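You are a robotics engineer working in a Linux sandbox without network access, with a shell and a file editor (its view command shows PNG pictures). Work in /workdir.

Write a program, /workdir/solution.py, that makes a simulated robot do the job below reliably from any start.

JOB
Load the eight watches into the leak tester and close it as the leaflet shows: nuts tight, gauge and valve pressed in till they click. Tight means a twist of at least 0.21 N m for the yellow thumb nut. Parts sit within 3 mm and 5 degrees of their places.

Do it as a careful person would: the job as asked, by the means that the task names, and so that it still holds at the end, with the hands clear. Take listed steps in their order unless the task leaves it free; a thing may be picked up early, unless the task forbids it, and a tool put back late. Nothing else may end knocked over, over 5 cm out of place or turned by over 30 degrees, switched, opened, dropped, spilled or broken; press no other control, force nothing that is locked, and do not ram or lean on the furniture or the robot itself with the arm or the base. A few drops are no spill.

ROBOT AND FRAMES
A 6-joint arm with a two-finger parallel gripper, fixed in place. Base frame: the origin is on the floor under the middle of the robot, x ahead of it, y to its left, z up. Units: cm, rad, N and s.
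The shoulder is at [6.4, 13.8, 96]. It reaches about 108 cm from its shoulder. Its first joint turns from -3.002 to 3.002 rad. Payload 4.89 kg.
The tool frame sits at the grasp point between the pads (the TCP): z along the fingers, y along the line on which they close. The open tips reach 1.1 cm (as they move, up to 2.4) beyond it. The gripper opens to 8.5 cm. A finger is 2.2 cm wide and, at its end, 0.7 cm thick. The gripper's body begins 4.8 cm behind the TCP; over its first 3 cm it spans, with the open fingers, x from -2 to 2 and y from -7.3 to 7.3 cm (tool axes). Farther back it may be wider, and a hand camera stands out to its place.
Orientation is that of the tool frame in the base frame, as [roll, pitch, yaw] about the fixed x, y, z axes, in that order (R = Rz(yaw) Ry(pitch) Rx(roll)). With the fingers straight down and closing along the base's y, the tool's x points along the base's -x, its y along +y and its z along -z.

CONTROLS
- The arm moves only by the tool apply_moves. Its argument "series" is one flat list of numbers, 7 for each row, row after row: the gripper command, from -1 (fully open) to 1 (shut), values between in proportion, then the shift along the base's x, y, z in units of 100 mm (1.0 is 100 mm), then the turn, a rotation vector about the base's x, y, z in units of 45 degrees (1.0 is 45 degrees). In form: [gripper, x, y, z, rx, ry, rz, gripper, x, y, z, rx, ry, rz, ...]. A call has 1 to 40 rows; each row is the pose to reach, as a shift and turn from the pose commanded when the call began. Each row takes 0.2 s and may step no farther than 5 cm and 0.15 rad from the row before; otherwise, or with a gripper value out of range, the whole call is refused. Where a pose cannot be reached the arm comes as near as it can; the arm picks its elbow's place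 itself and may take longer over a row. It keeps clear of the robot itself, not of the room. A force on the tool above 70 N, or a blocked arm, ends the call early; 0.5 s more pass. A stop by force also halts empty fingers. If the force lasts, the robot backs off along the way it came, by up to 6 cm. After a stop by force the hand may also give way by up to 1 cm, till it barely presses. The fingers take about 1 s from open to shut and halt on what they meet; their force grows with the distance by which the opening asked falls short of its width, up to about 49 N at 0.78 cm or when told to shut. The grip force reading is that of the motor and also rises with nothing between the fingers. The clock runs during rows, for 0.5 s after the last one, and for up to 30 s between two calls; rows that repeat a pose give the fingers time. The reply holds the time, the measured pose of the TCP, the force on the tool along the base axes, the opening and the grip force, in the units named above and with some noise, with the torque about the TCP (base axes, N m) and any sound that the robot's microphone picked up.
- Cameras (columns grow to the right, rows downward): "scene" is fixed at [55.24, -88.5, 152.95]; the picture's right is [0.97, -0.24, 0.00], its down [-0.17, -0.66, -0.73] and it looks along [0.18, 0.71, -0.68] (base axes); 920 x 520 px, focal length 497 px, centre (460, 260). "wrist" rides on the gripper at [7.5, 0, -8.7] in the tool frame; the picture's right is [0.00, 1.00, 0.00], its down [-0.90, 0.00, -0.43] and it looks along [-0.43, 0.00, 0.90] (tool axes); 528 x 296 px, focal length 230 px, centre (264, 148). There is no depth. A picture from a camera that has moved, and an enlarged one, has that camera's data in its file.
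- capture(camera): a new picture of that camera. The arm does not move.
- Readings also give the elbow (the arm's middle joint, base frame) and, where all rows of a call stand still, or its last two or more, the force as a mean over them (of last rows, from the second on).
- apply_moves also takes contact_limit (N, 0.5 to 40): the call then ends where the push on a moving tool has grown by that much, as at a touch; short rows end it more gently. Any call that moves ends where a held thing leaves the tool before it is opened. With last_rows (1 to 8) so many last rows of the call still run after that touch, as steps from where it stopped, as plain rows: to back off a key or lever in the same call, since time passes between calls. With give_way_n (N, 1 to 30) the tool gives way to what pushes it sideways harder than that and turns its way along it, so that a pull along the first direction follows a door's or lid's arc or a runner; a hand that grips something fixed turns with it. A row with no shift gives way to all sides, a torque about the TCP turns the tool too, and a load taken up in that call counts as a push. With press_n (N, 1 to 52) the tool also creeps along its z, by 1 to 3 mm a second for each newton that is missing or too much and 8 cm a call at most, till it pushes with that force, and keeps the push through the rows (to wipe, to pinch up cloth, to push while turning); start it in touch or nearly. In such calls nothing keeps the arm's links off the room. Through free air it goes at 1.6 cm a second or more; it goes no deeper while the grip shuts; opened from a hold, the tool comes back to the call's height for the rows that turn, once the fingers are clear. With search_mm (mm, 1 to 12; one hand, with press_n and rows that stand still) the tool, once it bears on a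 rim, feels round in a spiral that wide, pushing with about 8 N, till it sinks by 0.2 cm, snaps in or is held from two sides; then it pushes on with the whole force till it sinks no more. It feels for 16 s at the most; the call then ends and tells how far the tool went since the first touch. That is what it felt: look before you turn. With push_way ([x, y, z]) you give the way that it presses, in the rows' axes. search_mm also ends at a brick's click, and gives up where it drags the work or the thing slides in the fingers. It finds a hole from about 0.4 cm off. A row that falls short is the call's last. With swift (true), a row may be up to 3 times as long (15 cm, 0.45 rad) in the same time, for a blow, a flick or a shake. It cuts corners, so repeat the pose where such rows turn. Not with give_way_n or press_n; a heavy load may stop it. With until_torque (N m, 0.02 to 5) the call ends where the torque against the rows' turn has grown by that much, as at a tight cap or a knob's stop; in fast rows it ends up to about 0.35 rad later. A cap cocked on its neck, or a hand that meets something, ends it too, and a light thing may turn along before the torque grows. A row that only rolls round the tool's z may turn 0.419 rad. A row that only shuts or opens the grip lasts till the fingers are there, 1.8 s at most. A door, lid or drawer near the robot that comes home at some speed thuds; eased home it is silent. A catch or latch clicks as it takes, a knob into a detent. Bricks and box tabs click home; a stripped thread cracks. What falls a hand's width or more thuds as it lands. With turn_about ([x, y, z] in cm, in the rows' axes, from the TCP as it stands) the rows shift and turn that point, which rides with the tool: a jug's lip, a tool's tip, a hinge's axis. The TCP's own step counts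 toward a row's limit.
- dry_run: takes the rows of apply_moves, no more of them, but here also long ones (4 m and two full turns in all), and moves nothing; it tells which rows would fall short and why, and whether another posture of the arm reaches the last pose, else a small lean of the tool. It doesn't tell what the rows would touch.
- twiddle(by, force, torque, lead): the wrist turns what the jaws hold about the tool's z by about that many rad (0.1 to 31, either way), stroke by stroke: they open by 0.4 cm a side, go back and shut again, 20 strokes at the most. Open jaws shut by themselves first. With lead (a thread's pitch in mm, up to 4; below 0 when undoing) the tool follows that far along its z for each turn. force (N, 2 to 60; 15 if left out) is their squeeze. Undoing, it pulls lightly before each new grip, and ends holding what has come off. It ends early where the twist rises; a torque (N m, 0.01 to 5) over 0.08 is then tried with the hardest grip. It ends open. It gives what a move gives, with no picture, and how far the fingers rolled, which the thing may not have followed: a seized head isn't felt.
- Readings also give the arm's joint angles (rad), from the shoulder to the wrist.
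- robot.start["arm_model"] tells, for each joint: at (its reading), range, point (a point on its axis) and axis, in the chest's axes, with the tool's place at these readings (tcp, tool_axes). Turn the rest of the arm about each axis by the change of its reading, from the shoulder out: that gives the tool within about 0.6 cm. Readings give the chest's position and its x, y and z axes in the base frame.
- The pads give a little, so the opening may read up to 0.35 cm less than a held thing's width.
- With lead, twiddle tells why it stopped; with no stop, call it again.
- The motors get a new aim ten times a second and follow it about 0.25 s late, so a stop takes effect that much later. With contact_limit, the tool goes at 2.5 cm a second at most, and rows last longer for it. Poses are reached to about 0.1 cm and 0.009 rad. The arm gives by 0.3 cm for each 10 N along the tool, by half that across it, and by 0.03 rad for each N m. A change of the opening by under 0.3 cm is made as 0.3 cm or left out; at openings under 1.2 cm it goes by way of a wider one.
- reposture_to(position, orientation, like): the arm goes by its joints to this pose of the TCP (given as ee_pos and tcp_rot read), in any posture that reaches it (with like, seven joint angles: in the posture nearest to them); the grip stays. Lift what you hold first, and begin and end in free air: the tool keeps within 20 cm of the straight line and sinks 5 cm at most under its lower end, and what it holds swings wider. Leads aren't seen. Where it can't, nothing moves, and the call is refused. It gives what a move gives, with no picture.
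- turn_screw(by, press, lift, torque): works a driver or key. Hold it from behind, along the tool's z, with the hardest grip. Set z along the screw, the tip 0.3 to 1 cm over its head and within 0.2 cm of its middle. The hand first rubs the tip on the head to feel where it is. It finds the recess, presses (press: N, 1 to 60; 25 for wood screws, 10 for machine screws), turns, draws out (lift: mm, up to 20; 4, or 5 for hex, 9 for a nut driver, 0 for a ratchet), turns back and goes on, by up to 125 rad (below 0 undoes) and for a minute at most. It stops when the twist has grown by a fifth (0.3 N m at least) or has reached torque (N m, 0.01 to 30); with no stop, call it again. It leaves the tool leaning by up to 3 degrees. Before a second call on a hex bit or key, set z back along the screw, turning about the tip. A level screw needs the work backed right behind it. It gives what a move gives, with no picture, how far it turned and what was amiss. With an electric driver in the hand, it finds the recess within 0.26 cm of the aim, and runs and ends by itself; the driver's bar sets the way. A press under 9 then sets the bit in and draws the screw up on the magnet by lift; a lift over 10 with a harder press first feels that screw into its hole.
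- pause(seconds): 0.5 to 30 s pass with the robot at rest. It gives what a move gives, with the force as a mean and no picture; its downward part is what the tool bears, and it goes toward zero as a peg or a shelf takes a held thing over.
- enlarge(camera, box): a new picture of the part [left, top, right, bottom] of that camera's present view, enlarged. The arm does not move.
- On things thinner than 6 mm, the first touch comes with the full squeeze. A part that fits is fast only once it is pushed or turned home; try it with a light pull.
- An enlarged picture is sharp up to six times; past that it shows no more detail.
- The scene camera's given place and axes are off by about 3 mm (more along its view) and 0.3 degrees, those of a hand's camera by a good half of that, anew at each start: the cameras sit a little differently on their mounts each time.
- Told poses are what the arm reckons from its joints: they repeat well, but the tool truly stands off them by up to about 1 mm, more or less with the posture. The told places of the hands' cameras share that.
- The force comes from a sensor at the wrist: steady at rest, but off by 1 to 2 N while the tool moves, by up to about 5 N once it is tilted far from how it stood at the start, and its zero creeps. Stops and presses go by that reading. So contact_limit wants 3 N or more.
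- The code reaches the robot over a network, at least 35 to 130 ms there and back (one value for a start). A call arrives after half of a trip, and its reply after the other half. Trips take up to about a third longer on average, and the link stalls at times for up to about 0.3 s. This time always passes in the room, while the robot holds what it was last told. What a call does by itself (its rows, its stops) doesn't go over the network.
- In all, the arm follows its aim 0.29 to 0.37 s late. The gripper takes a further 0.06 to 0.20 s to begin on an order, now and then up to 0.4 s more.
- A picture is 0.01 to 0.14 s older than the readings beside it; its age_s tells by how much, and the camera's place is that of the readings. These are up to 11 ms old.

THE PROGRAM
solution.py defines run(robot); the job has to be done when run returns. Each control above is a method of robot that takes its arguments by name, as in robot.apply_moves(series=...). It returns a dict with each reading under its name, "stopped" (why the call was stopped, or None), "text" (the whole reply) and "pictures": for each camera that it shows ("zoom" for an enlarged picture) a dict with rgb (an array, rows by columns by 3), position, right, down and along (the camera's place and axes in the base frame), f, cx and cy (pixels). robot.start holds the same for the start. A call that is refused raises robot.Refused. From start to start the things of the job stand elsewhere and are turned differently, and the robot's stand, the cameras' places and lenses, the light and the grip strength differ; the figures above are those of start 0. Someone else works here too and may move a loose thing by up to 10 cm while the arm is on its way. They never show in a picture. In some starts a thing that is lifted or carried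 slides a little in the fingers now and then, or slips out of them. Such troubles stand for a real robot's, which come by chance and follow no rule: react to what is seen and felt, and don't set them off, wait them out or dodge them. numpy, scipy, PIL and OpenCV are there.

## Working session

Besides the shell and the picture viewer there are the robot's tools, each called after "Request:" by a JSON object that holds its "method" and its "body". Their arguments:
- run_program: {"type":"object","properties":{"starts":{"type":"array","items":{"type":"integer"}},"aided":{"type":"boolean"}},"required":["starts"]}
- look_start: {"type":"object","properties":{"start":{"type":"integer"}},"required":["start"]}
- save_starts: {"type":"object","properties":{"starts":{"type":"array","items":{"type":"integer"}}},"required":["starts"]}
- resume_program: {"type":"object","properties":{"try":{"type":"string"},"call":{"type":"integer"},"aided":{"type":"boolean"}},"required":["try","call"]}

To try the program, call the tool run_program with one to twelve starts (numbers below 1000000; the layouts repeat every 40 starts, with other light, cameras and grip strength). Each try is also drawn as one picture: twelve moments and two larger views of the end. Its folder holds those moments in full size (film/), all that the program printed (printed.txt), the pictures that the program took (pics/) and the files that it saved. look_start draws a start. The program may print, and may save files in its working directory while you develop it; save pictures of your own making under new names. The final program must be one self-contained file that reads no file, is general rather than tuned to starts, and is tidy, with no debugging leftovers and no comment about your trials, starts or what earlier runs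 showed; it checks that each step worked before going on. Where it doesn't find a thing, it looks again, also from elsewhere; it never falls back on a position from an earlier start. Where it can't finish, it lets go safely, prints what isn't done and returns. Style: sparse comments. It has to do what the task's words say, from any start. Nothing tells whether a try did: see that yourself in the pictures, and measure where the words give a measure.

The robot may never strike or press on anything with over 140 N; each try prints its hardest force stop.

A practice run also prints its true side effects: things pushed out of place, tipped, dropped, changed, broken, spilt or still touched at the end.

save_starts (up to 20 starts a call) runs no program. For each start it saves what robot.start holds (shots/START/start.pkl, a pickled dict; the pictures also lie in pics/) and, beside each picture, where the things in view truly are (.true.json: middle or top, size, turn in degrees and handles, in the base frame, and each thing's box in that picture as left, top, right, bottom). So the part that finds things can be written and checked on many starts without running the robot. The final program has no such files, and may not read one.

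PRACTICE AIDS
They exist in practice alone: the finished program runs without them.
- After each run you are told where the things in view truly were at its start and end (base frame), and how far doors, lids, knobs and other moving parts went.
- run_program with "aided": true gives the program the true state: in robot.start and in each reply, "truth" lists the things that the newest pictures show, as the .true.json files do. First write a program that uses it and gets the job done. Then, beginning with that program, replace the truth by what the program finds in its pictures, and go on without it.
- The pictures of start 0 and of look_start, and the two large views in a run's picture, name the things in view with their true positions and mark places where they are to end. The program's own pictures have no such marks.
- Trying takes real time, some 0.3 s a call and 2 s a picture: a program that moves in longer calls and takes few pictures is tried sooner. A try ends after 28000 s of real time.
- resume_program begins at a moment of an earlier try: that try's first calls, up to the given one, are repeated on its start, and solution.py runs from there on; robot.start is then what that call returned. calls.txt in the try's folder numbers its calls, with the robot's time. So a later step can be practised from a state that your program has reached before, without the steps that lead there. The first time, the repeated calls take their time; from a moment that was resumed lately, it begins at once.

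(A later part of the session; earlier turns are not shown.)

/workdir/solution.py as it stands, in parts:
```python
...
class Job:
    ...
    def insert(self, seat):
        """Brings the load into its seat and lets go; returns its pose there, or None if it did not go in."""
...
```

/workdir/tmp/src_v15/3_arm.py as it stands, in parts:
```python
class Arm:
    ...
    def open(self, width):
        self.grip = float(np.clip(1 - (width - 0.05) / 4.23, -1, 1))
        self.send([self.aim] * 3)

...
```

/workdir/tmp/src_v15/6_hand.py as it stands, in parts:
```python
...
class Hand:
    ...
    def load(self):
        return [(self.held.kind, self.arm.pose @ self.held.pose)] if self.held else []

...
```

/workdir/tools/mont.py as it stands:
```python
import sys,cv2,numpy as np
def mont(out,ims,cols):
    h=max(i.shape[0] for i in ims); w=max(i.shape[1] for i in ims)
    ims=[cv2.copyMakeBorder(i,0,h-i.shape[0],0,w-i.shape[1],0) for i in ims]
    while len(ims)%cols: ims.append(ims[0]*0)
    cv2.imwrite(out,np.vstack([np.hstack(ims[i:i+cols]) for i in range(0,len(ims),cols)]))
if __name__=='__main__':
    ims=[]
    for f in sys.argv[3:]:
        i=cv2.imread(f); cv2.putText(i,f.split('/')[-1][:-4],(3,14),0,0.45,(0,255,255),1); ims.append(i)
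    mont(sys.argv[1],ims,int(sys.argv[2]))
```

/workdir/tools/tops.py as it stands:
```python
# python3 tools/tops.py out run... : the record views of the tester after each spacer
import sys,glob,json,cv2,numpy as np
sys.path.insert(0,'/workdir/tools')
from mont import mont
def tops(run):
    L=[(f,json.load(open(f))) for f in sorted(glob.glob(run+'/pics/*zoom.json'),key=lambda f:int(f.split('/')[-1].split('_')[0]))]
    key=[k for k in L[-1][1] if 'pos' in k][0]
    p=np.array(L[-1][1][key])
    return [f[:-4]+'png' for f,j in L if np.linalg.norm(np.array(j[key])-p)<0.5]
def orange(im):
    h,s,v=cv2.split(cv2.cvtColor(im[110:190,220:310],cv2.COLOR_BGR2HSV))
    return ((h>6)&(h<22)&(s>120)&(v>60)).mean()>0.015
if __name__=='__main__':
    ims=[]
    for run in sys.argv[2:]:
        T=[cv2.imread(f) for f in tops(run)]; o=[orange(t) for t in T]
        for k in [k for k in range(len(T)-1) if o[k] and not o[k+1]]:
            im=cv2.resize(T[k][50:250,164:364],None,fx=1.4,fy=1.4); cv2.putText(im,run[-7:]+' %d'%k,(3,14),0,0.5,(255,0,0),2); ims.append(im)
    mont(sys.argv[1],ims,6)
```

View /workdir/tmp/a.png

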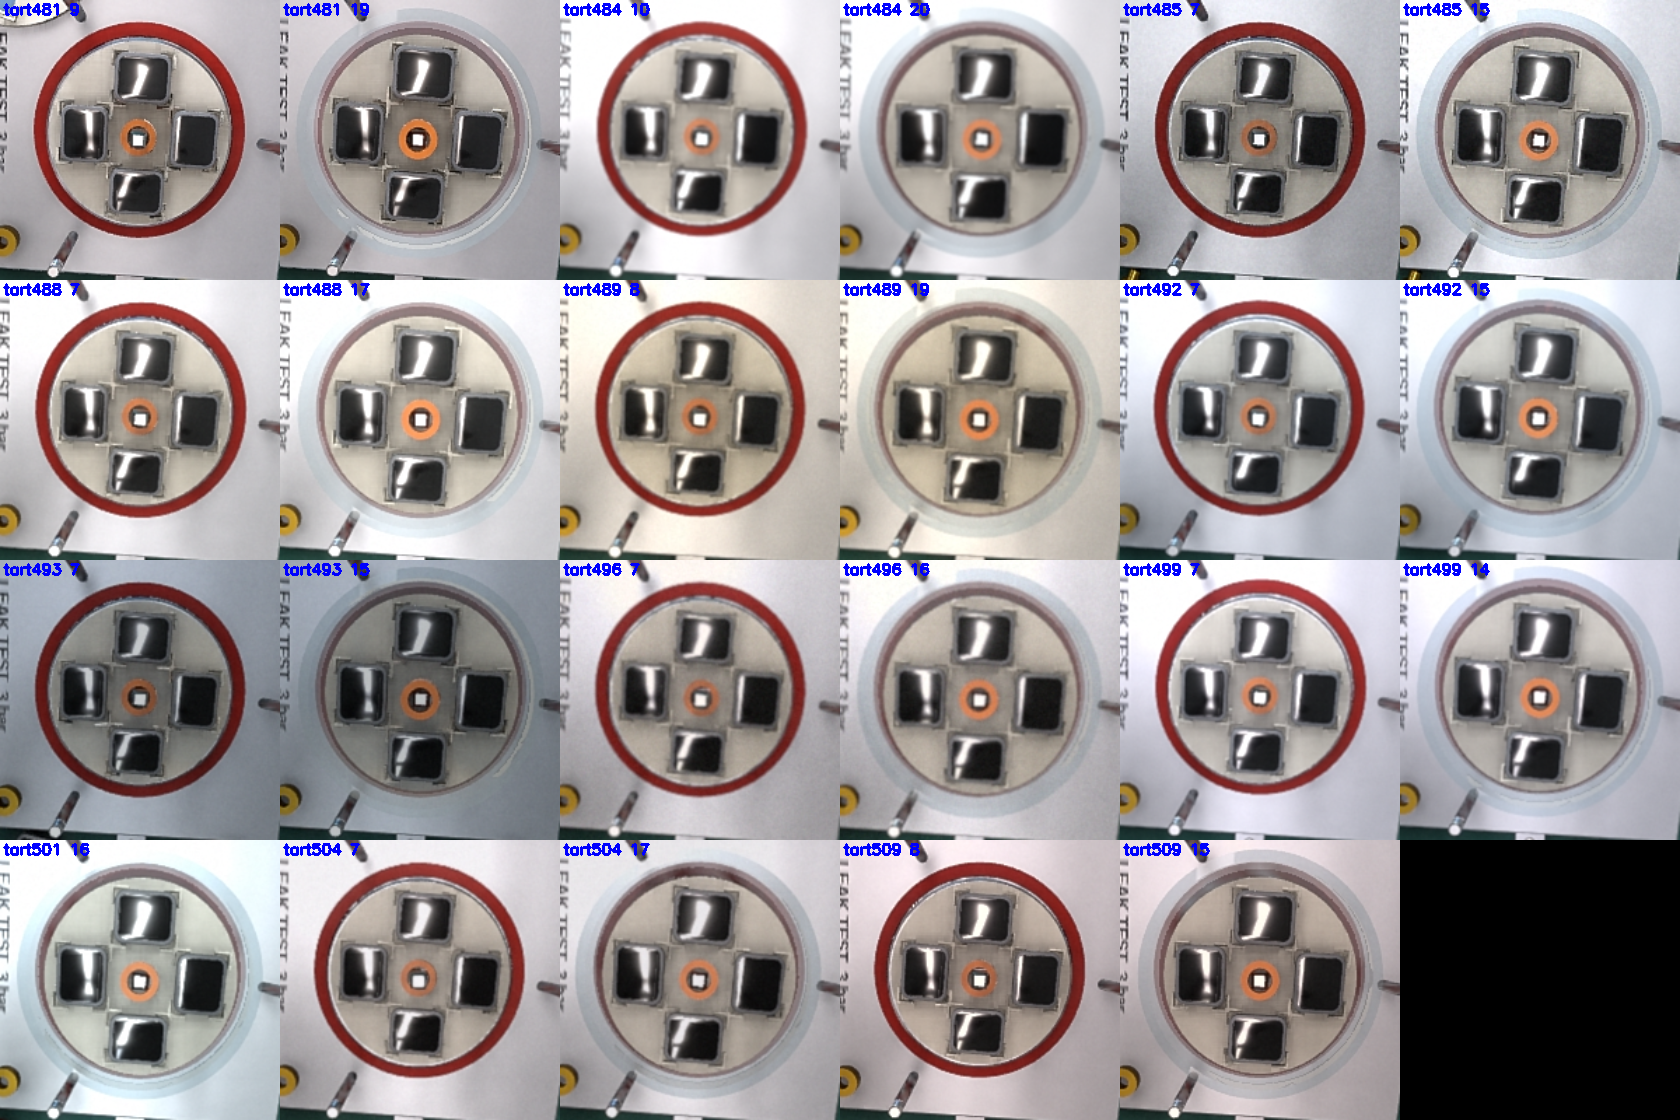

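```bash
cd /workdir && cmp solution.py tmp/final_v15.py
```

```text
(no output)
```

Request:
{"method": "run_program", "body": {"starts": [70,71,72,73,74,75,76,77,78,79,520,523]}}

```text
start 70: the program ran to its end; ended at 1532 s after 535 calls; force stops 0; side effects: none; picture: runs/061_start70/film.png
truly, at the start (base frame, cm): red sealing ring middle [88.8, 39.1, 75.5], turned 4.0 degrees; clear pressure barrel middle [86.5, 16.0, 77.5], turned 129.0 degrees; blue pressure lid middle [94.2, -42.3, 75.7], turned -52.0 degrees; carousel disc middle [67.0, 42.1, 74.8], turned -135.0 degrees; orange spacer middle [59.8, 6.7, 74.6], turned -58.0 degrees; sealed grey watch middle [68.7, -26.1, 74.5], turned -175.0 degrees; sealed grey watch middle [64.9, -33.5, 74.5], turned -104.0 degrees; sealed grey watch middle [60.2, -53.8, 74.5], turned 33.0 degrees; sealed grey watch middle [85.4, -20.8, 74.5], turned 53.0 degrees; carousel disc middle [67.8, 22.0, 74.8], turned -92.0 degrees; orange spacer middle [65.1, 9.8, 74.6], turned 18.0 degrees; sealed grey watch middle [65.2, -18.4, 74.5], turned -104.0 degrees; sealed grey watch middle [69.3, -48.6, 74.5], turned 140.0 degrees; sealed grey watch middle [75.3, -26.8, 74.5], turned -63.0 degrees; sealed grey watch middle [74.6, -37.6, 74.5], turned -102.0 degrees; yellow thumb nut middle [67.0, -40.3, 74.9], turned -86.0 degrees
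truly, at the end (base frame, cm): red sealing ring middle [81.0, -3.4, 75.8], turned -26.0 degrees; clear pressure barrel middle [81.0, -3.5, 79.6], turned 119.0 degrees; blue pressure lid middle [82.5, -3.5, 84.3], turned -90.0 degrees; carousel disc middle [81.0, -3.5, 80.4], turned -179.0 degrees; carousel disc middle [81.0, -3.5, 77.6], turned -90.0 degrees; yellow thumb nut middle [76.4, -11.5, 84.8], turned -85.0 degrees; yellow thumb nut middle [90.2, -3.5, 84.8], turned -110.0 degrees; yellow thumb nut middle [76.4, 4.5, 84.8], turned 42.0 degrees; pressure gauge middle [81.0, -3.5, 86.9], turned 83.0 degrees; red relief valve middle [71.3, -12.0, 77.9], turned 162.0 degrees; fitting holder middle [62.5, -9.5, 74.9], turned -90.0 degrees; leaflet middle [112.5, -2.3, 87.3], turned -97.0 degrees
A disc slipped out of the fingers.
A nut slipped out of the fingers.

start 71: the program ran to its end; ended at 1485 s after 525 calls; force stops 0; side effects: none; picture: runs/061_start71/film.png
truly, at the start (base frame, cm): red sealing ring middle [89.8, 33.4, 75.5], turned -10.0 degrees; clear pressure barrel middle [78.9, 14.8, 77.5], turned 2.0 degrees; blue pressure lid middle [83.9, -36.0, 75.7], turned -94.0 degrees; carousel disc middle [62.0, 38.6, 74.8], turned -138.0 degrees; orange spacer middle [54.7, 2.6, 74.6], turned 83.0 degrees; sealed grey watch middle [87.5, -50.3, 74.5], turned 79.0 degrees; sealed grey watch middle [57.6, -30.4, 74.5], turned 175.0 degrees; sealed grey watch middle [57.9, -39.7, 74.5], turned -81.0 degrees; sealed grey watch middle [80.9, -54.5, 74.5], turned 109.0 degrees; carousel disc middle [60.4, 17.2, 74.8], turned -129.0 degrees; orange spacer middle [60.5, 2.7, 74.6], turned -175.0 degrees; sealed grey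 watch middle [64.3, -25.5, 74.5], turned -104.0 degrees; sealed grey watch middle [63.1, -32.1, 74.5], turned -96.0 degrees; sealed grey watch middle [67.6, -38.2, 74.5], turned -14.0 degrees; sealed grey watch middle [64.1, -45.1, 74.5], turned -108.0 degrees; yellow thumb nut middle [70.9, -29.8, 74.9], turned -93.0 degrees
truly, at the end (base frame, cm): red sealing ring middle [76.1, -8.4, 75.8], turned -40.0 degrees; clear pressure barrel middle [76.1, -8.4, 79.6], turned -12.0 degrees; blue pressure lid middle [77.6, -8.5, 84.3], turned -90.0 degrees; carousel disc middle [76.0, -8.5, 77.6], turned -179.0 degrees; sealed grey watch middle [72.2, -8.5, 80.5], turned 180.0 degrees; sealed grey watch middle [75.9, -4.6, 77.7], turned 91.0 degrees; sealed grey watch middle [72.0, -8.6, 77.7], turned -178.0 degrees; carousel disc middle [76.0, -8.5, 80.4], turned -91.0 degrees; yellow thumb nut middle [85.2, -8.5, 84.8], turned -72.0 degrees; yellow thumb nut middle [71.4, -0.5, 84.8], turned -126.0 degrees; yellow thumb nut middle [71.4, -16.5, 84.8], turned 40.0 degrees; pressure gauge middle [76.1, -8.5, 86.9], turned -98.0 degrees; red relief valve middle [66.2, -17.0, 77.9], turned -129.0 degrees; fitting holder middle [56.9, -13.6, 74.9], turned -85.0 degrees; leaflet middle [109.2, -2.2, 87.3], turned -90.0 degrees

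start 72: the program ran to its end; ended at 1709 s after 611 calls; force stops 0; side effects: none; picture: runs/061_start72/film.png
truly, at the start (base frame, cm): red sealing ring middle [75.5, 24.1, 75.5], turned 16.0 degrees; clear pressure barrel middle [80.4, 3.8, 77.5], turned -96.0 degrees; blue pressure lid middle [89.5, -56.4, 75.7], turned -76.0 degrees; carousel disc middle [54.7, 27.5, 74.8], turned 146.0 degrees; orange spacer middle [57.5, -19.8, 74.6], turned 176.0 degrees; sealed grey watch middle [52.3, -11.7, 74.5], turned -33.0 degrees; sealed grey watch middle [54.8, -41.4, 74.5], turned -90.0 degrees; sealed grey watch middle [51.8, -33.5, 74.5], turned -78.0 degrees; sealed grey watch middle [53.5, -51.0, 74.5], turned 24.0 degrees; carousel disc middle [52.4, 2.2, 74.8], turned -131.0 degrees; orange spacer middle [68.9, -34.4, 74.6], turned 143.0 degrees; sealed grey watch middle [74.9, -39.8, 74.5], turned -165.0 degrees; sealed grey watch middle [68.7, -40.5, 74.5], turned 90.0 degrees; sealed grey watch middle [73.3, -52.8, 74.5], turned -23.0 degrees; sealed grey watch middle [60.2, -47.0, 74.5], turned -106.0 degrees; yellow thumb nut middle [52.9, -58.3, 74.9], turned 29.0 degrees
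truly, at the end (base frame, cm): red sealing ring middle [71.0, -18.5, 75.8], turned -14.0 degrees; clear pressure barrel middle [71.0, -18.5, 79.6], turned -112.0 degrees; blue pressure lid middle [72.6, -18.5, 84.3], turned -90.0 degrees; carousel disc middle [71.0, -18.5, 77.6], turned 90.0 degrees; sealed grey watch middle [70.9, -22.4, 80.5], turned -92.0 degrees; sealed grey watch middle [70.9, -22.3, 77.7], turned -90.0 degrees; sealed grey watch middle [67.0, -18.5, 77.7], turned 179.0 degrees; carousel disc middle [71.0, -18.5, 80.4], turned -92.0 degrees; sealed grey watch middle [67.1, -18.4, 80.5], turned 178.0 degrees; yellow thumb nut middle [66.4, -10.5, 84.8], turned 81.0 degrees; yellow thumb nut middle [80.2, -18.5, 84.8], turned -8.0 degrees; yellow thumb nut middle [66.4, -26.5, 84.8], turned 122.0 degrees; pressure gauge middle [71.0, -18.5, 86.9], turned -41.0 degrees; red relief valve middle [61.2, -27.0, 77.9], turned 176.0 degrees; fitting holder middle [52.5, -24.5, 74.9], turned -90.0 degrees; leaflet middle [103.3, -17.3, 87.3], turned -87.0 degrees
A watch slipped out of the fingers.

start 73: the program ran to its end; ended at 1523 s after 512 calls; force stops 0; side effects: none; picture: runs/061_start73/film.png
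truly, at the start (base frame, cm): red sealing ring middle [97.6, 33.2, 75.5], turned 8.0 degrees; clear pressure barrel middle [97.0, 13.5, 77.5], turned 70.0 degrees; blue pressure lid middle [97.9, -41.3, 75.7], turned 89.0 degrees; carousel disc middle [78.0, 36.1, 74.8], turned -67.0 degrees; orange spacer middle [65.2, 0.7, 74.6], turned -5.0 degrees; sealed grey watch middle [89.2, -23.6, 74.5], turned 13.0 degrees; sealed grey watch middle [67.1, -23.8, 74.5], turned 10.0 degrees; sealed grey watch middle [67.0, -58.1, 74.5], turned -167.0 degrees; sealed grey watch middle [82.4, -23.3, 74.5], turned 33.0 degrees; carousel disc middle [76.6, 15.7, 74.8], turned -112.0 degrees; orange spacer middle [70.4, 0.6, 74.6], turned -144.0 degrees; sealed grey watch middle [73.7, -23.5, 74.5], turned -107.0 degrees; sealed grey watch middle [67.9, -35.1, 74.5], turned 95.0 degrees; sealed grey watch middle [68.1, -44.6, 74.5], turned 8.0 degrees; sealed grey watch middle [76.6, -40.3, 74.5], turned -128.0 degrees; yellow thumb nut middle [76.7, -56.1, 74.9], turned -3.0 degrees
truly, at the end (base frame, cm): red sealing ring middle [86.1, -8.6, 75.8], turned 53.0 degrees; clear pressure barrel middle [86.0, -8.4, 79.6], turned 38.0 degrees; blue pressure lid middle [85.3, -9.9, 84.3], turned 150.0 degrees; carousel disc middle [86.0, -8.5, 77.6], turned -90.0 degrees; carousel disc middle [86.0, -8.5, 80.4], turned -91.0 degrees; yellow thumb nut middle [95.2, -8.5, 84.8], turned 31.0 degrees; yellow thumb nut middle [81.4, -16.5, 84.8], turned 103.0 degrees; yellow thumb nut middle [81.4, -0.5, 84.8], turned 88.0 degrees; pressure gauge middle [86.1, -8.6, 86.9], turned 53.0 degrees; red relief valve middle [76.2, -17.0, 77.9], turned 151.0 degrees; fitting holder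 middle [67.5, -14.5, 74.9], turned -90.0 degrees; leaflet middle [119.0, -9.8, 87.3], turned -92.0 degrees

start 74: the program ran to its end; ended at 1991 s after 730 calls; force stops 0; side effects: none; picture: runs/061_start74/film.png
truly, at the start (base frame, cm): red sealing ring middle [79.5, 50.2, 75.5], turned 11.0 degrees; clear pressure barrel middle [80.5, 30.0, 77.5], turned 3.0 degrees; blue pressure lid middle [79.7, -18.3, 75.7], turned 166.0 degrees; carousel disc middle [57.1, 51.6, 74.8], turned -29.0 degrees; orange spacer middle [53.8, 15.2, 74.6], turned -58.0 degrees; sealed grey watch middle [50.9, -10.0, 74.5], turned -97.0 degrees; sealed grey watch middle [62.0, -19.4, 74.5], turned -143.0 degrees; sealed grey watch middle [51.9, -44.6, 74.5], turned 174.0 degrees; sealed grey watch middle [77.6, -48.0, 74.5], turned 109.0 degrees; carousel disc middle [61.1, 27.5, 74.8], turned -74.0 degrees; orange spacer middle [47.1, 9.5, 74.6], turned -163.0 degrees; sealed grey watch middle [63.4, -11.2, 74.5], turned -103.0 degrees; sealed grey watch middle [48.7, -22.4, 74.5], turned 56.0 degrees; sealed grey watch middle [74.2, -36.1, 74.5], turned 139.0 degrees; sealed grey watch middle [57.6, -33.5, 74.5], turned -66.0 degrees; yellow thumb nut middle [55.2, -26.8, 74.9], turned -123.0 degrees
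truly, at the end (base frame, cm): red sealing ring middle [71.0, 6.6, 75.8], turned -23.0 degrees; clear pressure barrel middle [71.0, 6.6, 79.6], turned -11.0 degrees; blue pressure lid middle [70.3, 5.2, 84.3], turned 150.0 degrees; carousel disc middle [70.9, 6.5, 80.4], turned -89.0 degrees; carousel disc middle [71.1, 6.6, 77.6], turned -90.0 degrees; sealed grey watch middle [71.0, 2.6, 77.7], turned -90.0 degrees; yellow thumb nut middle [80.2, 6.5, 84.8], turned -112.0 degrees; yellow thumb nut middle [66.4, 14.5, 84.8], turned -110.0 degrees; yellow thumb nut middle [66.4, -1.5, 84.8], turned -137.0 degrees; pressure gauge middle [71.0, 6.6, 86.9], turned 64.0 degrees; red relief valve middle [61.2, -2.0, 77.9], turned -33.0 degrees; fitting holder middle [52.5, 0.5, 74.9], turned -90.0 degrees; leaflet middle [104.7, 15.4, 87.3], turned -94.0 degrees
A watch slipped out of the fingers.
A nut slipped out of the fingers.

start 75: the program ran to its end; ended at 1634 s after 600 calls; force stops 0; side effects: none; picture: runs/061_start75/film.png
truly, at the start (base frame, cm): red sealing ring middle [89.2, 22.9, 75.5], turned 14.0 degrees; clear pressure barrel middle [85.9, 4.2, 77.5], turned 93.0 degrees; blue pressure lid middle [90.5, -40.8, 75.7], turned -100.0 degrees; carousel disc middle [69.1, 29.5, 74.8], turned -178.0 degrees; orange spacer middle [57.6, -19.6, 74.6], turned -154.0 degrees; sealed grey watch middle [83.0, -59.9, 74.5], turned 139.0 degrees; sealed grey watch middle [62.0, -57.6, 74.5], turned 29.0 degrees; sealed grey watch middle [63.5, -48.1, 74.5], turned 62.0 degrees; sealed grey watch middle [61.7, -36.1, 74.5], turned -59.0 degrees; carousel disc middle [68.8, 3.5, 74.8], turned 178.0 degrees; orange spacer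 middle [64.5, -15.6, 74.6], turned 34.0 degrees; sealed grey watch middle [75.6, -34.1, 74.5], turned -53.0 degrees; sealed grey watch middle [70.2, -41.2, 74.5], turned 61.0 degrees; sealed grey watch middle [75.8, -48.7, 74.5], turned -64.0 degrees; sealed grey watch middle [68.5, -57.6, 74.5], turned -91.0 degrees; yellow thumb nut middle [64.1, -69.2, 74.9], turned 47.0 degrees
truly, at the end (base frame, cm): red sealing ring middle [81.0, -18.4, 75.8], turned -20.0 degrees; clear pressure barrel middle [81.0, -18.5, 79.6], turned 85.0 degrees; blue pressure lid middle [82.5, -18.5, 84.3], turned -90.0 degrees; carousel disc middle [81.0, -18.5, 80.4], turned -179.0 degrees; sealed grey watch middle [81.0, -22.4, 77.8], turned -90.0 degrees; carousel disc middle [81.0, -18.5, 77.6], turned -180.0 degrees; yellow thumb nut middle [90.2, -18.5, 84.8], turned 44.0 degrees; yellow thumb nut middle [76.4, -10.5, 84.8], turned 25.0 degrees; yellow thumb nut middle [76.4, -26.5, 84.8], turned 43.0 degrees; pressure gauge middle [81.0, -18.5, 86.9], turned 87.0 degrees; red relief valve middle [71.2, -27.0, 77.9], turned 157.0 degrees; fitting holder middle [63.4, -24.2, 74.9], turned -86.0 degrees; leaflet middle [114.9, -23.9, 87.3], turned -89.0 degrees
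A watch slipped out of the fingers.

start 76: the program ran to its end; ended at 1484 s after 555 calls; force stops 0; side effects: none; picture: runs/061_start76/film.png
truly, at the start (base frame, cm): red sealing ring middle [83.4, 29.7, 75.5], turned 11.0 degrees; clear pressure barrel middle [87.3, 7.1, 77.5], turned 33.0 degrees; blue pressure lid middle [81.5, -40.6, 75.7], turned -38.0 degrees; carousel disc middle [64.4, 34.0, 74.8], turned 14.0 degrees; orange spacer middle [57.1, -10.5, 74.6], turned 42.0 degrees; sealed grey watch middle [63.9, -37.2, 74.5], turned -84.0 degrees; sealed grey watch middle [72.5, -68.0, 74.5], turned 76.0 degrees; sealed grey watch middle [63.6, -64.5, 74.5], turned -110.0 degrees; sealed grey watch middle [56.0, -67.0, 74.5], turned -77.0 degrees; carousel disc middle [64.3, 10.7, 74.8], turned 99.0 degrees; orange spacer middle [69.2, -0.2, 74.6], turned -167.0 degrees; sealed grey watch middle [64.4, -30.0, 74.5], turned -97.0 degrees; sealed grey watch middle [56.9, -38.6, 74.5], turned -65.0 degrees; sealed grey watch middle [63.7, -44.6, 74.5], turned -86.0 degrees; sealed grey watch middle [56.0, -47.2, 74.5], turned -74.0 degrees; yellow thumb nut middle [56.9, -54.2, 74.9], turned -26.0 degrees
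truly, at the end (base frame, cm): red sealing ring middle [76.0, -13.5, 75.8], turned -20.0 degrees; clear pressure barrel middle [76.0, -13.5, 79.6], turned 20.0 degrees; blue pressure lid middle [75.3, -12.2, 84.3], turned 30.0 degrees; carousel disc middle [76.1, -13.5, 77.6], turned 0.0 degrees; carousel disc middle [76.0, -13.5, 80.4], turned 90.0 degrees; yellow thumb nut middle [71.4, -5.5, 84.8], turned -13.0 degrees; yellow thumb nut middle [71.4, -21.5, 84.8], turned -8.0 degrees; yellow thumb nut middle [85.2, -13.5, 84.8], turned -75.0 degrees; pressure gauge middle [76.1, -13.6, 86.9], turned 42.0 degrees; red relief valve middle [66.2, -22.0, 77.9], turned 165.0 degrees; fitting holder middle [57.5, -19.5, 74.9], turned -90.0 degrees; leaflet middle [110.6, -5.2, 87.3], turned -87.0 degrees

start 77: the program ran to its end; ended at 1604 s after 599 calls; force stops 0; side effects: none; picture: runs/061_start77/film.png
truly, at the start (base frame, cm): red sealing ring middle [84.9, 26.4, 75.5], turned 0.0 degrees; clear pressure barrel middle [86.1, 1.7, 77.5], turned -39.0 degrees; blue pressure lid middle [90.0, -43.6, 75.7], turned -109.0 degrees; carousel disc middle [66.7, 26.2, 74.8], turned 74.0 degrees; orange spacer middle [67.5, -22.7, 74.6], turned 110.0 degrees; sealed grey watch middle [61.7, -35.2, 74.5], turned -64.0 degrees; sealed grey watch middle [71.2, -39.0, 74.5], turned 170.0 degrees; sealed grey watch middle [60.2, -45.6, 74.5], turned -98.0 degrees; sealed grey watch middle [61.5, -55.5, 74.5], turned 60.0 degrees; carousel disc middle [66.7, 8.3, 74.8], turned -178.0 degrees; orange spacer middle [60.3, -9.6, 74.6], turned 107.0 degrees; sealed grey watch middle [70.5, -31.9, 74.5], turned 24.0 degrees; sealed grey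 watch middle [72.9, -48.0, 74.5], turned -151.0 degrees; sealed grey watch middle [74.3, -69.0, 74.5], turned 77.0 degrees; sealed grey watch middle [69.7, -59.5, 74.5], turned -93.0 degrees; yellow thumb nut middle [62.3, -62.1, 74.9], turned 113.0 degrees
truly, at the end (base frame, cm): red sealing ring middle [81.0, -18.5, 75.8], turned -31.0 degrees; clear pressure barrel middle [81.0, -18.5, 79.6], turned -47.0 degrees; blue pressure lid middle [82.5, -18.5, 84.3], turned -90.0 degrees; carousel disc middle [81.0, -18.5, 80.4], turned 89.0 degrees; sealed grey watch middle [81.0, -22.4, 77.7], turned -90.0 degrees; carousel disc middle [81.0, -18.5, 77.6], turned 180.0 degrees; yellow thumb nut middle [90.2, -18.5, 84.8], turned 161.0 degrees; yellow thumb nut middle [76.4, -10.5, 84.8], turned 111.0 degrees; yellow thumb nut middle [76.4, -26.5, 84.8], turned -37.0 degrees; pressure gauge middle [81.0, -18.5, 86.9], turned 105.0 degrees; red relief valve middle [71.3, -27.1, 78.0], turned 73.0 degrees; fitting holder middle [62.5, -24.5, 74.9], turned -90.0 degrees; leaflet middle [115.3, -18.4, 87.3], turned -89.0 degrees

start 78: the program ran to its end; ended at 1559 s after 561 calls; force stops 0; side effects: none; picture: runs/061_start78/film.png
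truly, at the start (base frame, cm): red sealing ring middle [91.7, 33.4, 75.5], turned 25.0 degrees; clear pressure barrel middle [92.7, 10.7, 77.5], turned -145.0 degrees; blue pressure lid middle [88.9, -34.6, 75.7], turned 167.0 degrees; carousel disc middle [70.8, 37.5, 74.8], turned -47.0 degrees; orange spacer middle [65.9, 3.2, 74.6], turned -150.0 degrees; sealed grey watch middle [61.3, -23.8, 74.5], turned -108.0 degrees; sealed grey watch middle [62.3, -31.6, 74.5], turned -96.0 degrees; sealed grey watch middle [67.6, -59.9, 74.5], turned -112.0 degrees; sealed grey watch middle [63.0, -46.0, 74.5], turned 69.0 degrees; carousel disc middle [69.4, 14.5, 74.8], turned -99.0 degrees; orange spacer middle [60.1, -1.7, 74.6], turned 144.0 degrees; sealed grey watch middle [68.9, -30.1, 74.5], turned -75.0 degrees; sealed grey watch middle [64.5, -52.6, 74.5], turned -140.0 degrees; sealed grey watch middle [67.7, -38.4, 74.5], turned 28.0 degrees; sealed grey watch middle [73.9, -50.2, 74.5], turned -105.0 degrees; yellow thumb nut middle [90.6, -56.3, 74.9], turned 152.0 degrees
truly, at the end (base frame, cm): red sealing ring middle [81.1, -8.4, 75.8], turned -20.0 degrees; clear pressure barrel middle [81.0, -8.4, 79.6], turned -160.0 degrees; blue pressure lid middle [80.2, -9.7, 84.3], turned 150.0 degrees; carousel disc middle [81.1, -8.6, 80.4], turned -90.0 degrees; sealed grey watch middle [77.2, -8.5, 80.5], turned 180.0 degrees; sealed grey watch middle [77.1, -8.5, 77.7], turned -180.0 degrees; carousel disc middle [81.0, -8.6, 77.6], turned -90.0 degrees; sealed grey watch middle [81.1, -12.4, 80.5], turned -90.0 degrees; sealed grey watch middle [81.0, -12.4, 77.7], turned -90.0 degrees; yellow thumb nut middle [76.4, -0.5, 84.8], turned -163.0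 degrees; yellow thumb nut middle [76.4, -16.5, 84.8], turned -88.0 degrees; yellow thumb nut middle [90.2, -8.5, 84.8], turned 45.0 degrees; pressure gauge middle [81.0, -8.4, 86.9], turned -4.0 degrees; red relief valve middle [71.3, -17.0, 77.9], turned 166.0 degrees; fitting holder middle [62.5, -14.5, 74.9], turned -90.0 degrees; leaflet middle [114.8, -6.6, 87.3], turned -91.0 degrees

start 79: the program ran to its end; ended at 1501 s after 530 calls; force stops 0; side effects: none; picture: runs/061_start79/film.png
truly, at the start (base frame, cm): red sealing ring middle [81.5, 27.8, 75.5], turned -30.0 degrees; clear pressure barrel middle [76.7, 8.3, 77.5], turned 0.0 degrees; blue pressure lid middle [84.5, -45.7, 75.7], turned -179.0 degrees; carousel disc middle [61.0, 33.9, 74.8], turned -89.0 degrees; orange spacer middle [63.4, 2.6, 74.6], turned 8.0 degrees; sealed grey watch middle [52.2, -10.5, 74.5], turned 35.0 degrees; sealed grey watch middle [53.3, -40.6, 74.5], turned 99.0 degrees; sealed grey watch middle [52.7, -47.2, 74.5], turned -160.0 degrees; sealed grey watch middle [64.8, -64.5, 74.5], turned 18.0 degrees; carousel disc middle [60.5, 14.2, 74.8], turned -90.0 degrees; orange spacer middle [87.9, -7.0, 74.6], turned 150.0 degrees; sealed grey watch middle [71.3, -32.1, 74.5], turned -119.0 degrees; sealed grey watch middle [65.3, -39.8, 74.5], turned -62.0 degrees; sealed grey watch middle [68.6, -50.0, 74.5], turned -89.0 degrees; sealed grey watch middle [61.0, -51.1, 74.5], turned -70.0 degrees; yellow thumb nut middle [53.6, -54.7, 74.9], turned 104.0 degrees
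truly, at the end (base frame, cm): red sealing ring middle [70.9, -13.6, 75.8], turned -70.0 degrees; clear pressure barrel middle [71.0, -13.5, 79.6], turned -2.0 degrees; blue pressure lid middle [70.3, -14.8, 84.3], turned 150.0 degrees; carousel disc middle [71.0, -13.4, 77.6], turned -90.0 degrees; carousel disc middle [71.0, -13.5, 80.4], turned -89.0 degrees; yellow thumb nut middle [66.4, -21.5, 84.8], turned 95.0 degrees; yellow thumb nut middle [66.4, -5.5, 84.8], turned 157.0 degrees; yellow thumb nut middle [80.2, -13.5, 84.8], turned 90.0 degrees; pressure gauge middle [71.1, -13.5, 86.9], turned 23.0 degrees; red relief valve middle [61.2, -22.0, 77.9], turned 148.0 degrees; fitting holder middle [52.5, -19.5, 74.9], turned -90.0 degrees; leaflet middle [104.2, -7.2, 87.3], turned -95.0 degrees

start 520: the program ran to its end; ended at 1736 s after 639 calls; force stops 0; side effects: none; picture: runs/061_start520/film.png
truly, at the start (base frame, cm): red sealing ring middle [96.0, 37.1, 75.5], turned -9.0 degrees; clear pressure barrel middle [94.7, 15.5, 77.5], turned 153.0 degrees; blue pressure lid middle [91.9, -37.6, 75.7], turned 172.0 degrees; carousel disc middle [73.4, 44.2, 74.8], turned -125.0 degrees; orange spacer middle [73.2, 15.7, 74.6], turned 2.0 degrees; sealed grey watch middle [84.3, -19.6, 74.5], turned 155.0 degrees; sealed grey watch middle [67.6, -18.9, 74.5], turned -157.0 degrees; sealed grey watch middle [66.9, -36.7, 74.5], turned -93.0 degrees; sealed grey watch middle [75.1, -26.3, 74.5], turned -25.0 degrees; carousel disc middle [72.8, 25.7, 74.8], turned 83.0 degrees; orange spacer middle [65.4, 14.0, 74.6], turned 60.0 degrees; sealed grey watch middle [75.5, -17.9, 74.5], turned -101.0 degrees; sealed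 grey watch middle [68.4, -46.1, 74.5], turned 172.0 degrees; sealed grey watch middle [68.1, -52.6, 74.5], turned 162.0 degrees; sealed grey watch middle [76.5, -40.8, 74.5], turned -72.0 degrees; yellow thumb nut middle [86.5, -58.1, 74.9], turned 74.0 degrees
truly, at the end (base frame, cm): red sealing ring middle [86.0, -3.6, 75.8], turned 21.0 degrees; clear pressure barrel middle [85.9, -3.5, 79.6], turned 122.0 degrees; blue pressure lid middle [85.2, -4.8, 84.3], turned 150.0 degrees; carousel disc middle [86.0, -3.5, 80.4], turned -178.0 degrees; sealed grey watch middle [82.1, -3.5, 77.7], turned -179.0 degrees; carousel disc middle [86.1, -3.5, 77.6], turned 91.0 degrees; sealed grey watch middle [86.1, 0.5, 77.7], turned 91.0 degrees; yellow thumb nut middle [81.4, -11.5, 84.8], turned 57.0 degrees; yellow thumb nut middle [81.4, 4.5, 84.8], turned -77.0 degrees; yellow thumb nut middle [95.2, -3.5, 84.8], turned -176.0 degrees; pressure gauge middle [86.0, -3.5, 86.9], turned 168.0 degrees; red relief valve middle [76.2, -12.0, 77.9], turned -23.0 degrees; fitting holder middle [68.7, -8.9, 74.9], turned -91.0 degrees; leaflet middle [118.3, -1.4, 87.3], turned -90.0 degrees
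A watch slipped out of the fingers.
A disc slipped out of the fingers.
A valve slipped out of the fingers.

start 523: the program ran to its end; ended at 1472 s after 518 calls; force stops 0; side effects: none; picture: runs/061_start523/film.png
truly, at the start (base frame, cm): red sealing ring middle [80.1, 22.8, 75.5], turned -15.0 degrees; clear pressure barrel middle [82.8, -0.1, 77.5], turned -67.0 degrees; blue pressure lid middle [76.7, -45.1, 75.7], turned 117.0 degrees; carousel disc middle [61.0, 28.6, 74.8], turned 91.0 degrees; orange spacer middle [49.6, -15.5, 74.6], turned -10.0 degrees; sealed grey watch middle [53.6, -35.4, 74.5], turned -23.0 degrees; sealed grey watch middle [57.6, -62.1, 74.5], turned 119.0 degrees; sealed grey watch middle [76.9, -69.9, 74.5], turned -2.0 degrees; sealed grey watch middle [51.3, -68.9, 74.5], turned 48.0 degrees; carousel disc middle [54.9, 7.3, 74.8], turned -105.0 degrees; orange spacer middle [56.5, -16.2, 74.6], turned -71.0 degrees; sealed grey watch middle [49.0, -48.1, 74.5], turned 157.0 degrees; sealed grey watch middle [49.2, -6.9, 74.5], turned -16.0 degrees; sealed grey watch middle [60.2, -42.5, 74.5], turned -170.0 degrees; sealed grey watch middle [59.7, -52.0, 74.5], turned -117.0 degrees; yellow thumb nut middle [50.1, -63.1, 74.9], turned 178.0 degrees
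truly, at the end (base frame, cm): red sealing ring middle [71.0, -18.4, 75.8], turned -44.0 degrees; clear pressure barrel middle [71.0, -18.4, 79.6], turned -78.0 degrees; blue pressure lid middle [70.2, -19.9, 84.3], turned 150.0 degrees; carousel disc middle [71.0, -18.6, 77.6], turned 90.0 degrees; sealed grey watch middle [71.0, -22.5, 77.7], turned -90.0 degrees; carousel disc middle [71.0, -18.5, 80.4], turned -88.0 degrees; yellow thumb nut middle [66.4, -26.5, 84.8], turned -171.0 degrees; yellow thumb nut middle [66.4, -10.5, 84.8], turned 124.0 degrees; yellow thumb nut middle [80.2, -18.5, 84.8], turned 150.0 degrees; pressure gauge middle [71.0, -18.5, 86.9], turned 119.0 degrees; red relief valve middle [61.2, -27.0, 77.9], turned -144.0 degrees; fitting holder middle [52.5, -24.5, 74.9], turned -90.0 degrees; leaflet middle [105.0, -20.2, 87.3], turned -87.0 degrees
```

```bash
cd /workdir; python3 tools/tops.py tmp/a.png runs/061_*; grep -h -A3 holder shots/0/pics/000_scene.true.json | head -0; python3 - <<'E'
import json
t=json.load(open('/workdir/shots/0/pics/000_scene.true.json'))
t=t if isinstance(t,list) else list(t.values())[0]
print([ (x['centre'],x.get('yaw')) for x in t if 'holder' in x['name']])
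E
ls runs/061_start520/film
```

```text
00_0s.png
01_38s.png
02_100s.png
03_155s.png
04_236s.png
05_375s.png
06_520s.png
07_800s.png
08_989s.png
09_1185s.png
10_1550s.png
11_1736s.pngTraceback (most recent call last):
  File "<stdin>", line 4, in <module>
TypeError: 'float' object is not iterable
```

View /workdir/tmp/a.png

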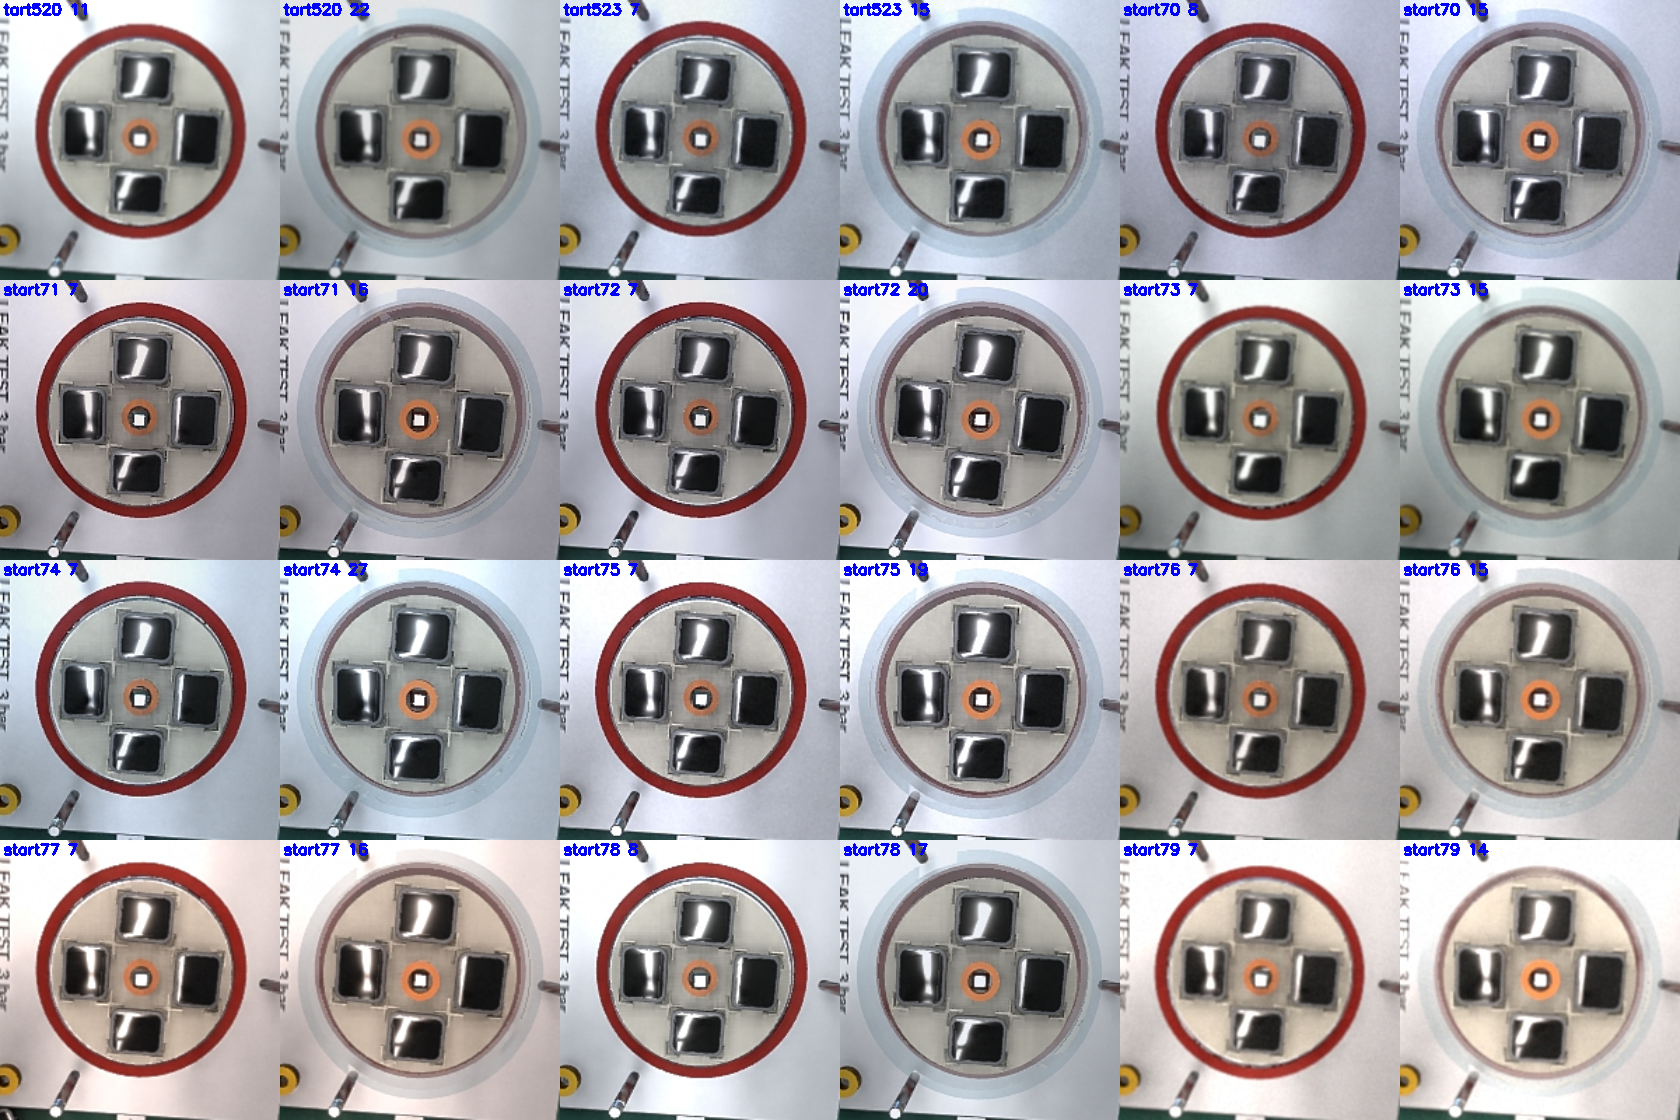

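Request:
{"method": "save_starts", "body": {"starts": [71,75]}}

```text
shots/71: start.pkl, pics/000_scene.true.json, pics/000_wrist.true.json
shots/75: start.pkl, pics/000_scene.true.json, pics/000_wrist.true.json
```

```bash
cd /workdir && python3 - <<'E'
import json
for s in (0,71,75):
    t=json.load(open(f'/workdir/shots/{s}/pics/000_scene.true.json'))
    L=[v for v in t.values() if isinstance(v,list) and v and isinstance(v[0],dict)][0]
    print(s,[(x['centre'],x.get('yaw')) for x in L if 'holder' in x['name']])
E
cat runs/061_start520/printed.txt; grep -n "#" solution.py | cut -c1-150; grep -nE "open\(\"|pickle|log\(|keep\(|FAST|import " solution.py | head -20
```

```text
0 []
71 []
75 []
A watch slipped out of the fingers.
A disc slipped out of the fingers.
A valve slipped out of the fingers.
398:# The height at which a small part is widest.
699:# Tilt, height of the stem's tip, and the distance from there to the bulk, of parts on their side.
836:# Colour, height, and the radii between which the colour is present and absent.
1263:# Width between the pads, height of the fingertips over the foot, distance from the axis, number of headings.
1268:# The tilts at which a part may be set down, best first. From the small ones it tips upright.
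1837:        # A watch and the pocket that it has left can merge into one patch.
1914:# The turns that a disc's play on the post allows.
1916:# The push that the pads can pass on without sliding.
1918:# The height at which a part has arrived when it touches, if not nearly none.
2:from collections import Counter
3:from contextlib import suppress
4:from functools import lru_cache
5:from itertools import chain, islice, product
7:import cv2
8:import numpy as np
9:from scipy.spatial import cKDTree
10:from scipy.spatial.transform import Rotation
848:    image = view.mask(colour) if colour else np.log(view.rgb[..., 0] + 15)
```

View /workdir/runs/061_start520/film.png

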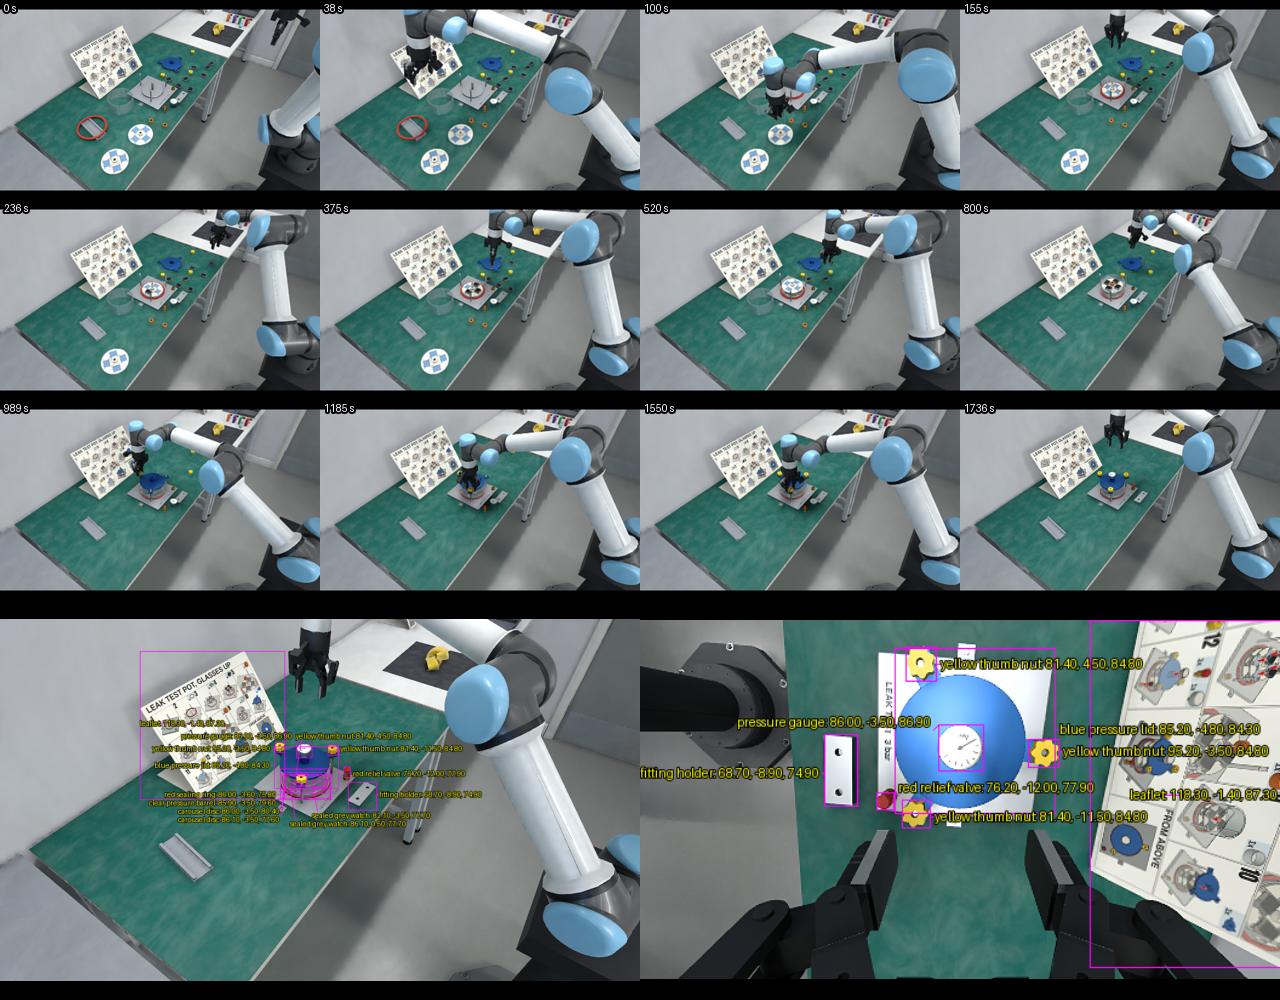

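```bash
cd /workdir && cmp solution.py tmp/final_v15.py; python3 - <<'E'
import sys,cv2,numpy as np
sys.path.insert(0,'tools')
from tops import tops
from mont import mont
ims=[]
for s in (71,75,520):
    T=tops(f'runs/061_start{s}')
    for f in (T[0],T[-1]):
        im=cv2.imread(f)[90:280,20:220].copy(); cv2.putText(im,f'{s} {f[-12:-9]}',(3,14),0,0.5,(0,0,255),2); ims.append(im)
mont('tmp/b.png',ims,6)
E
```

```text
(no output)
```

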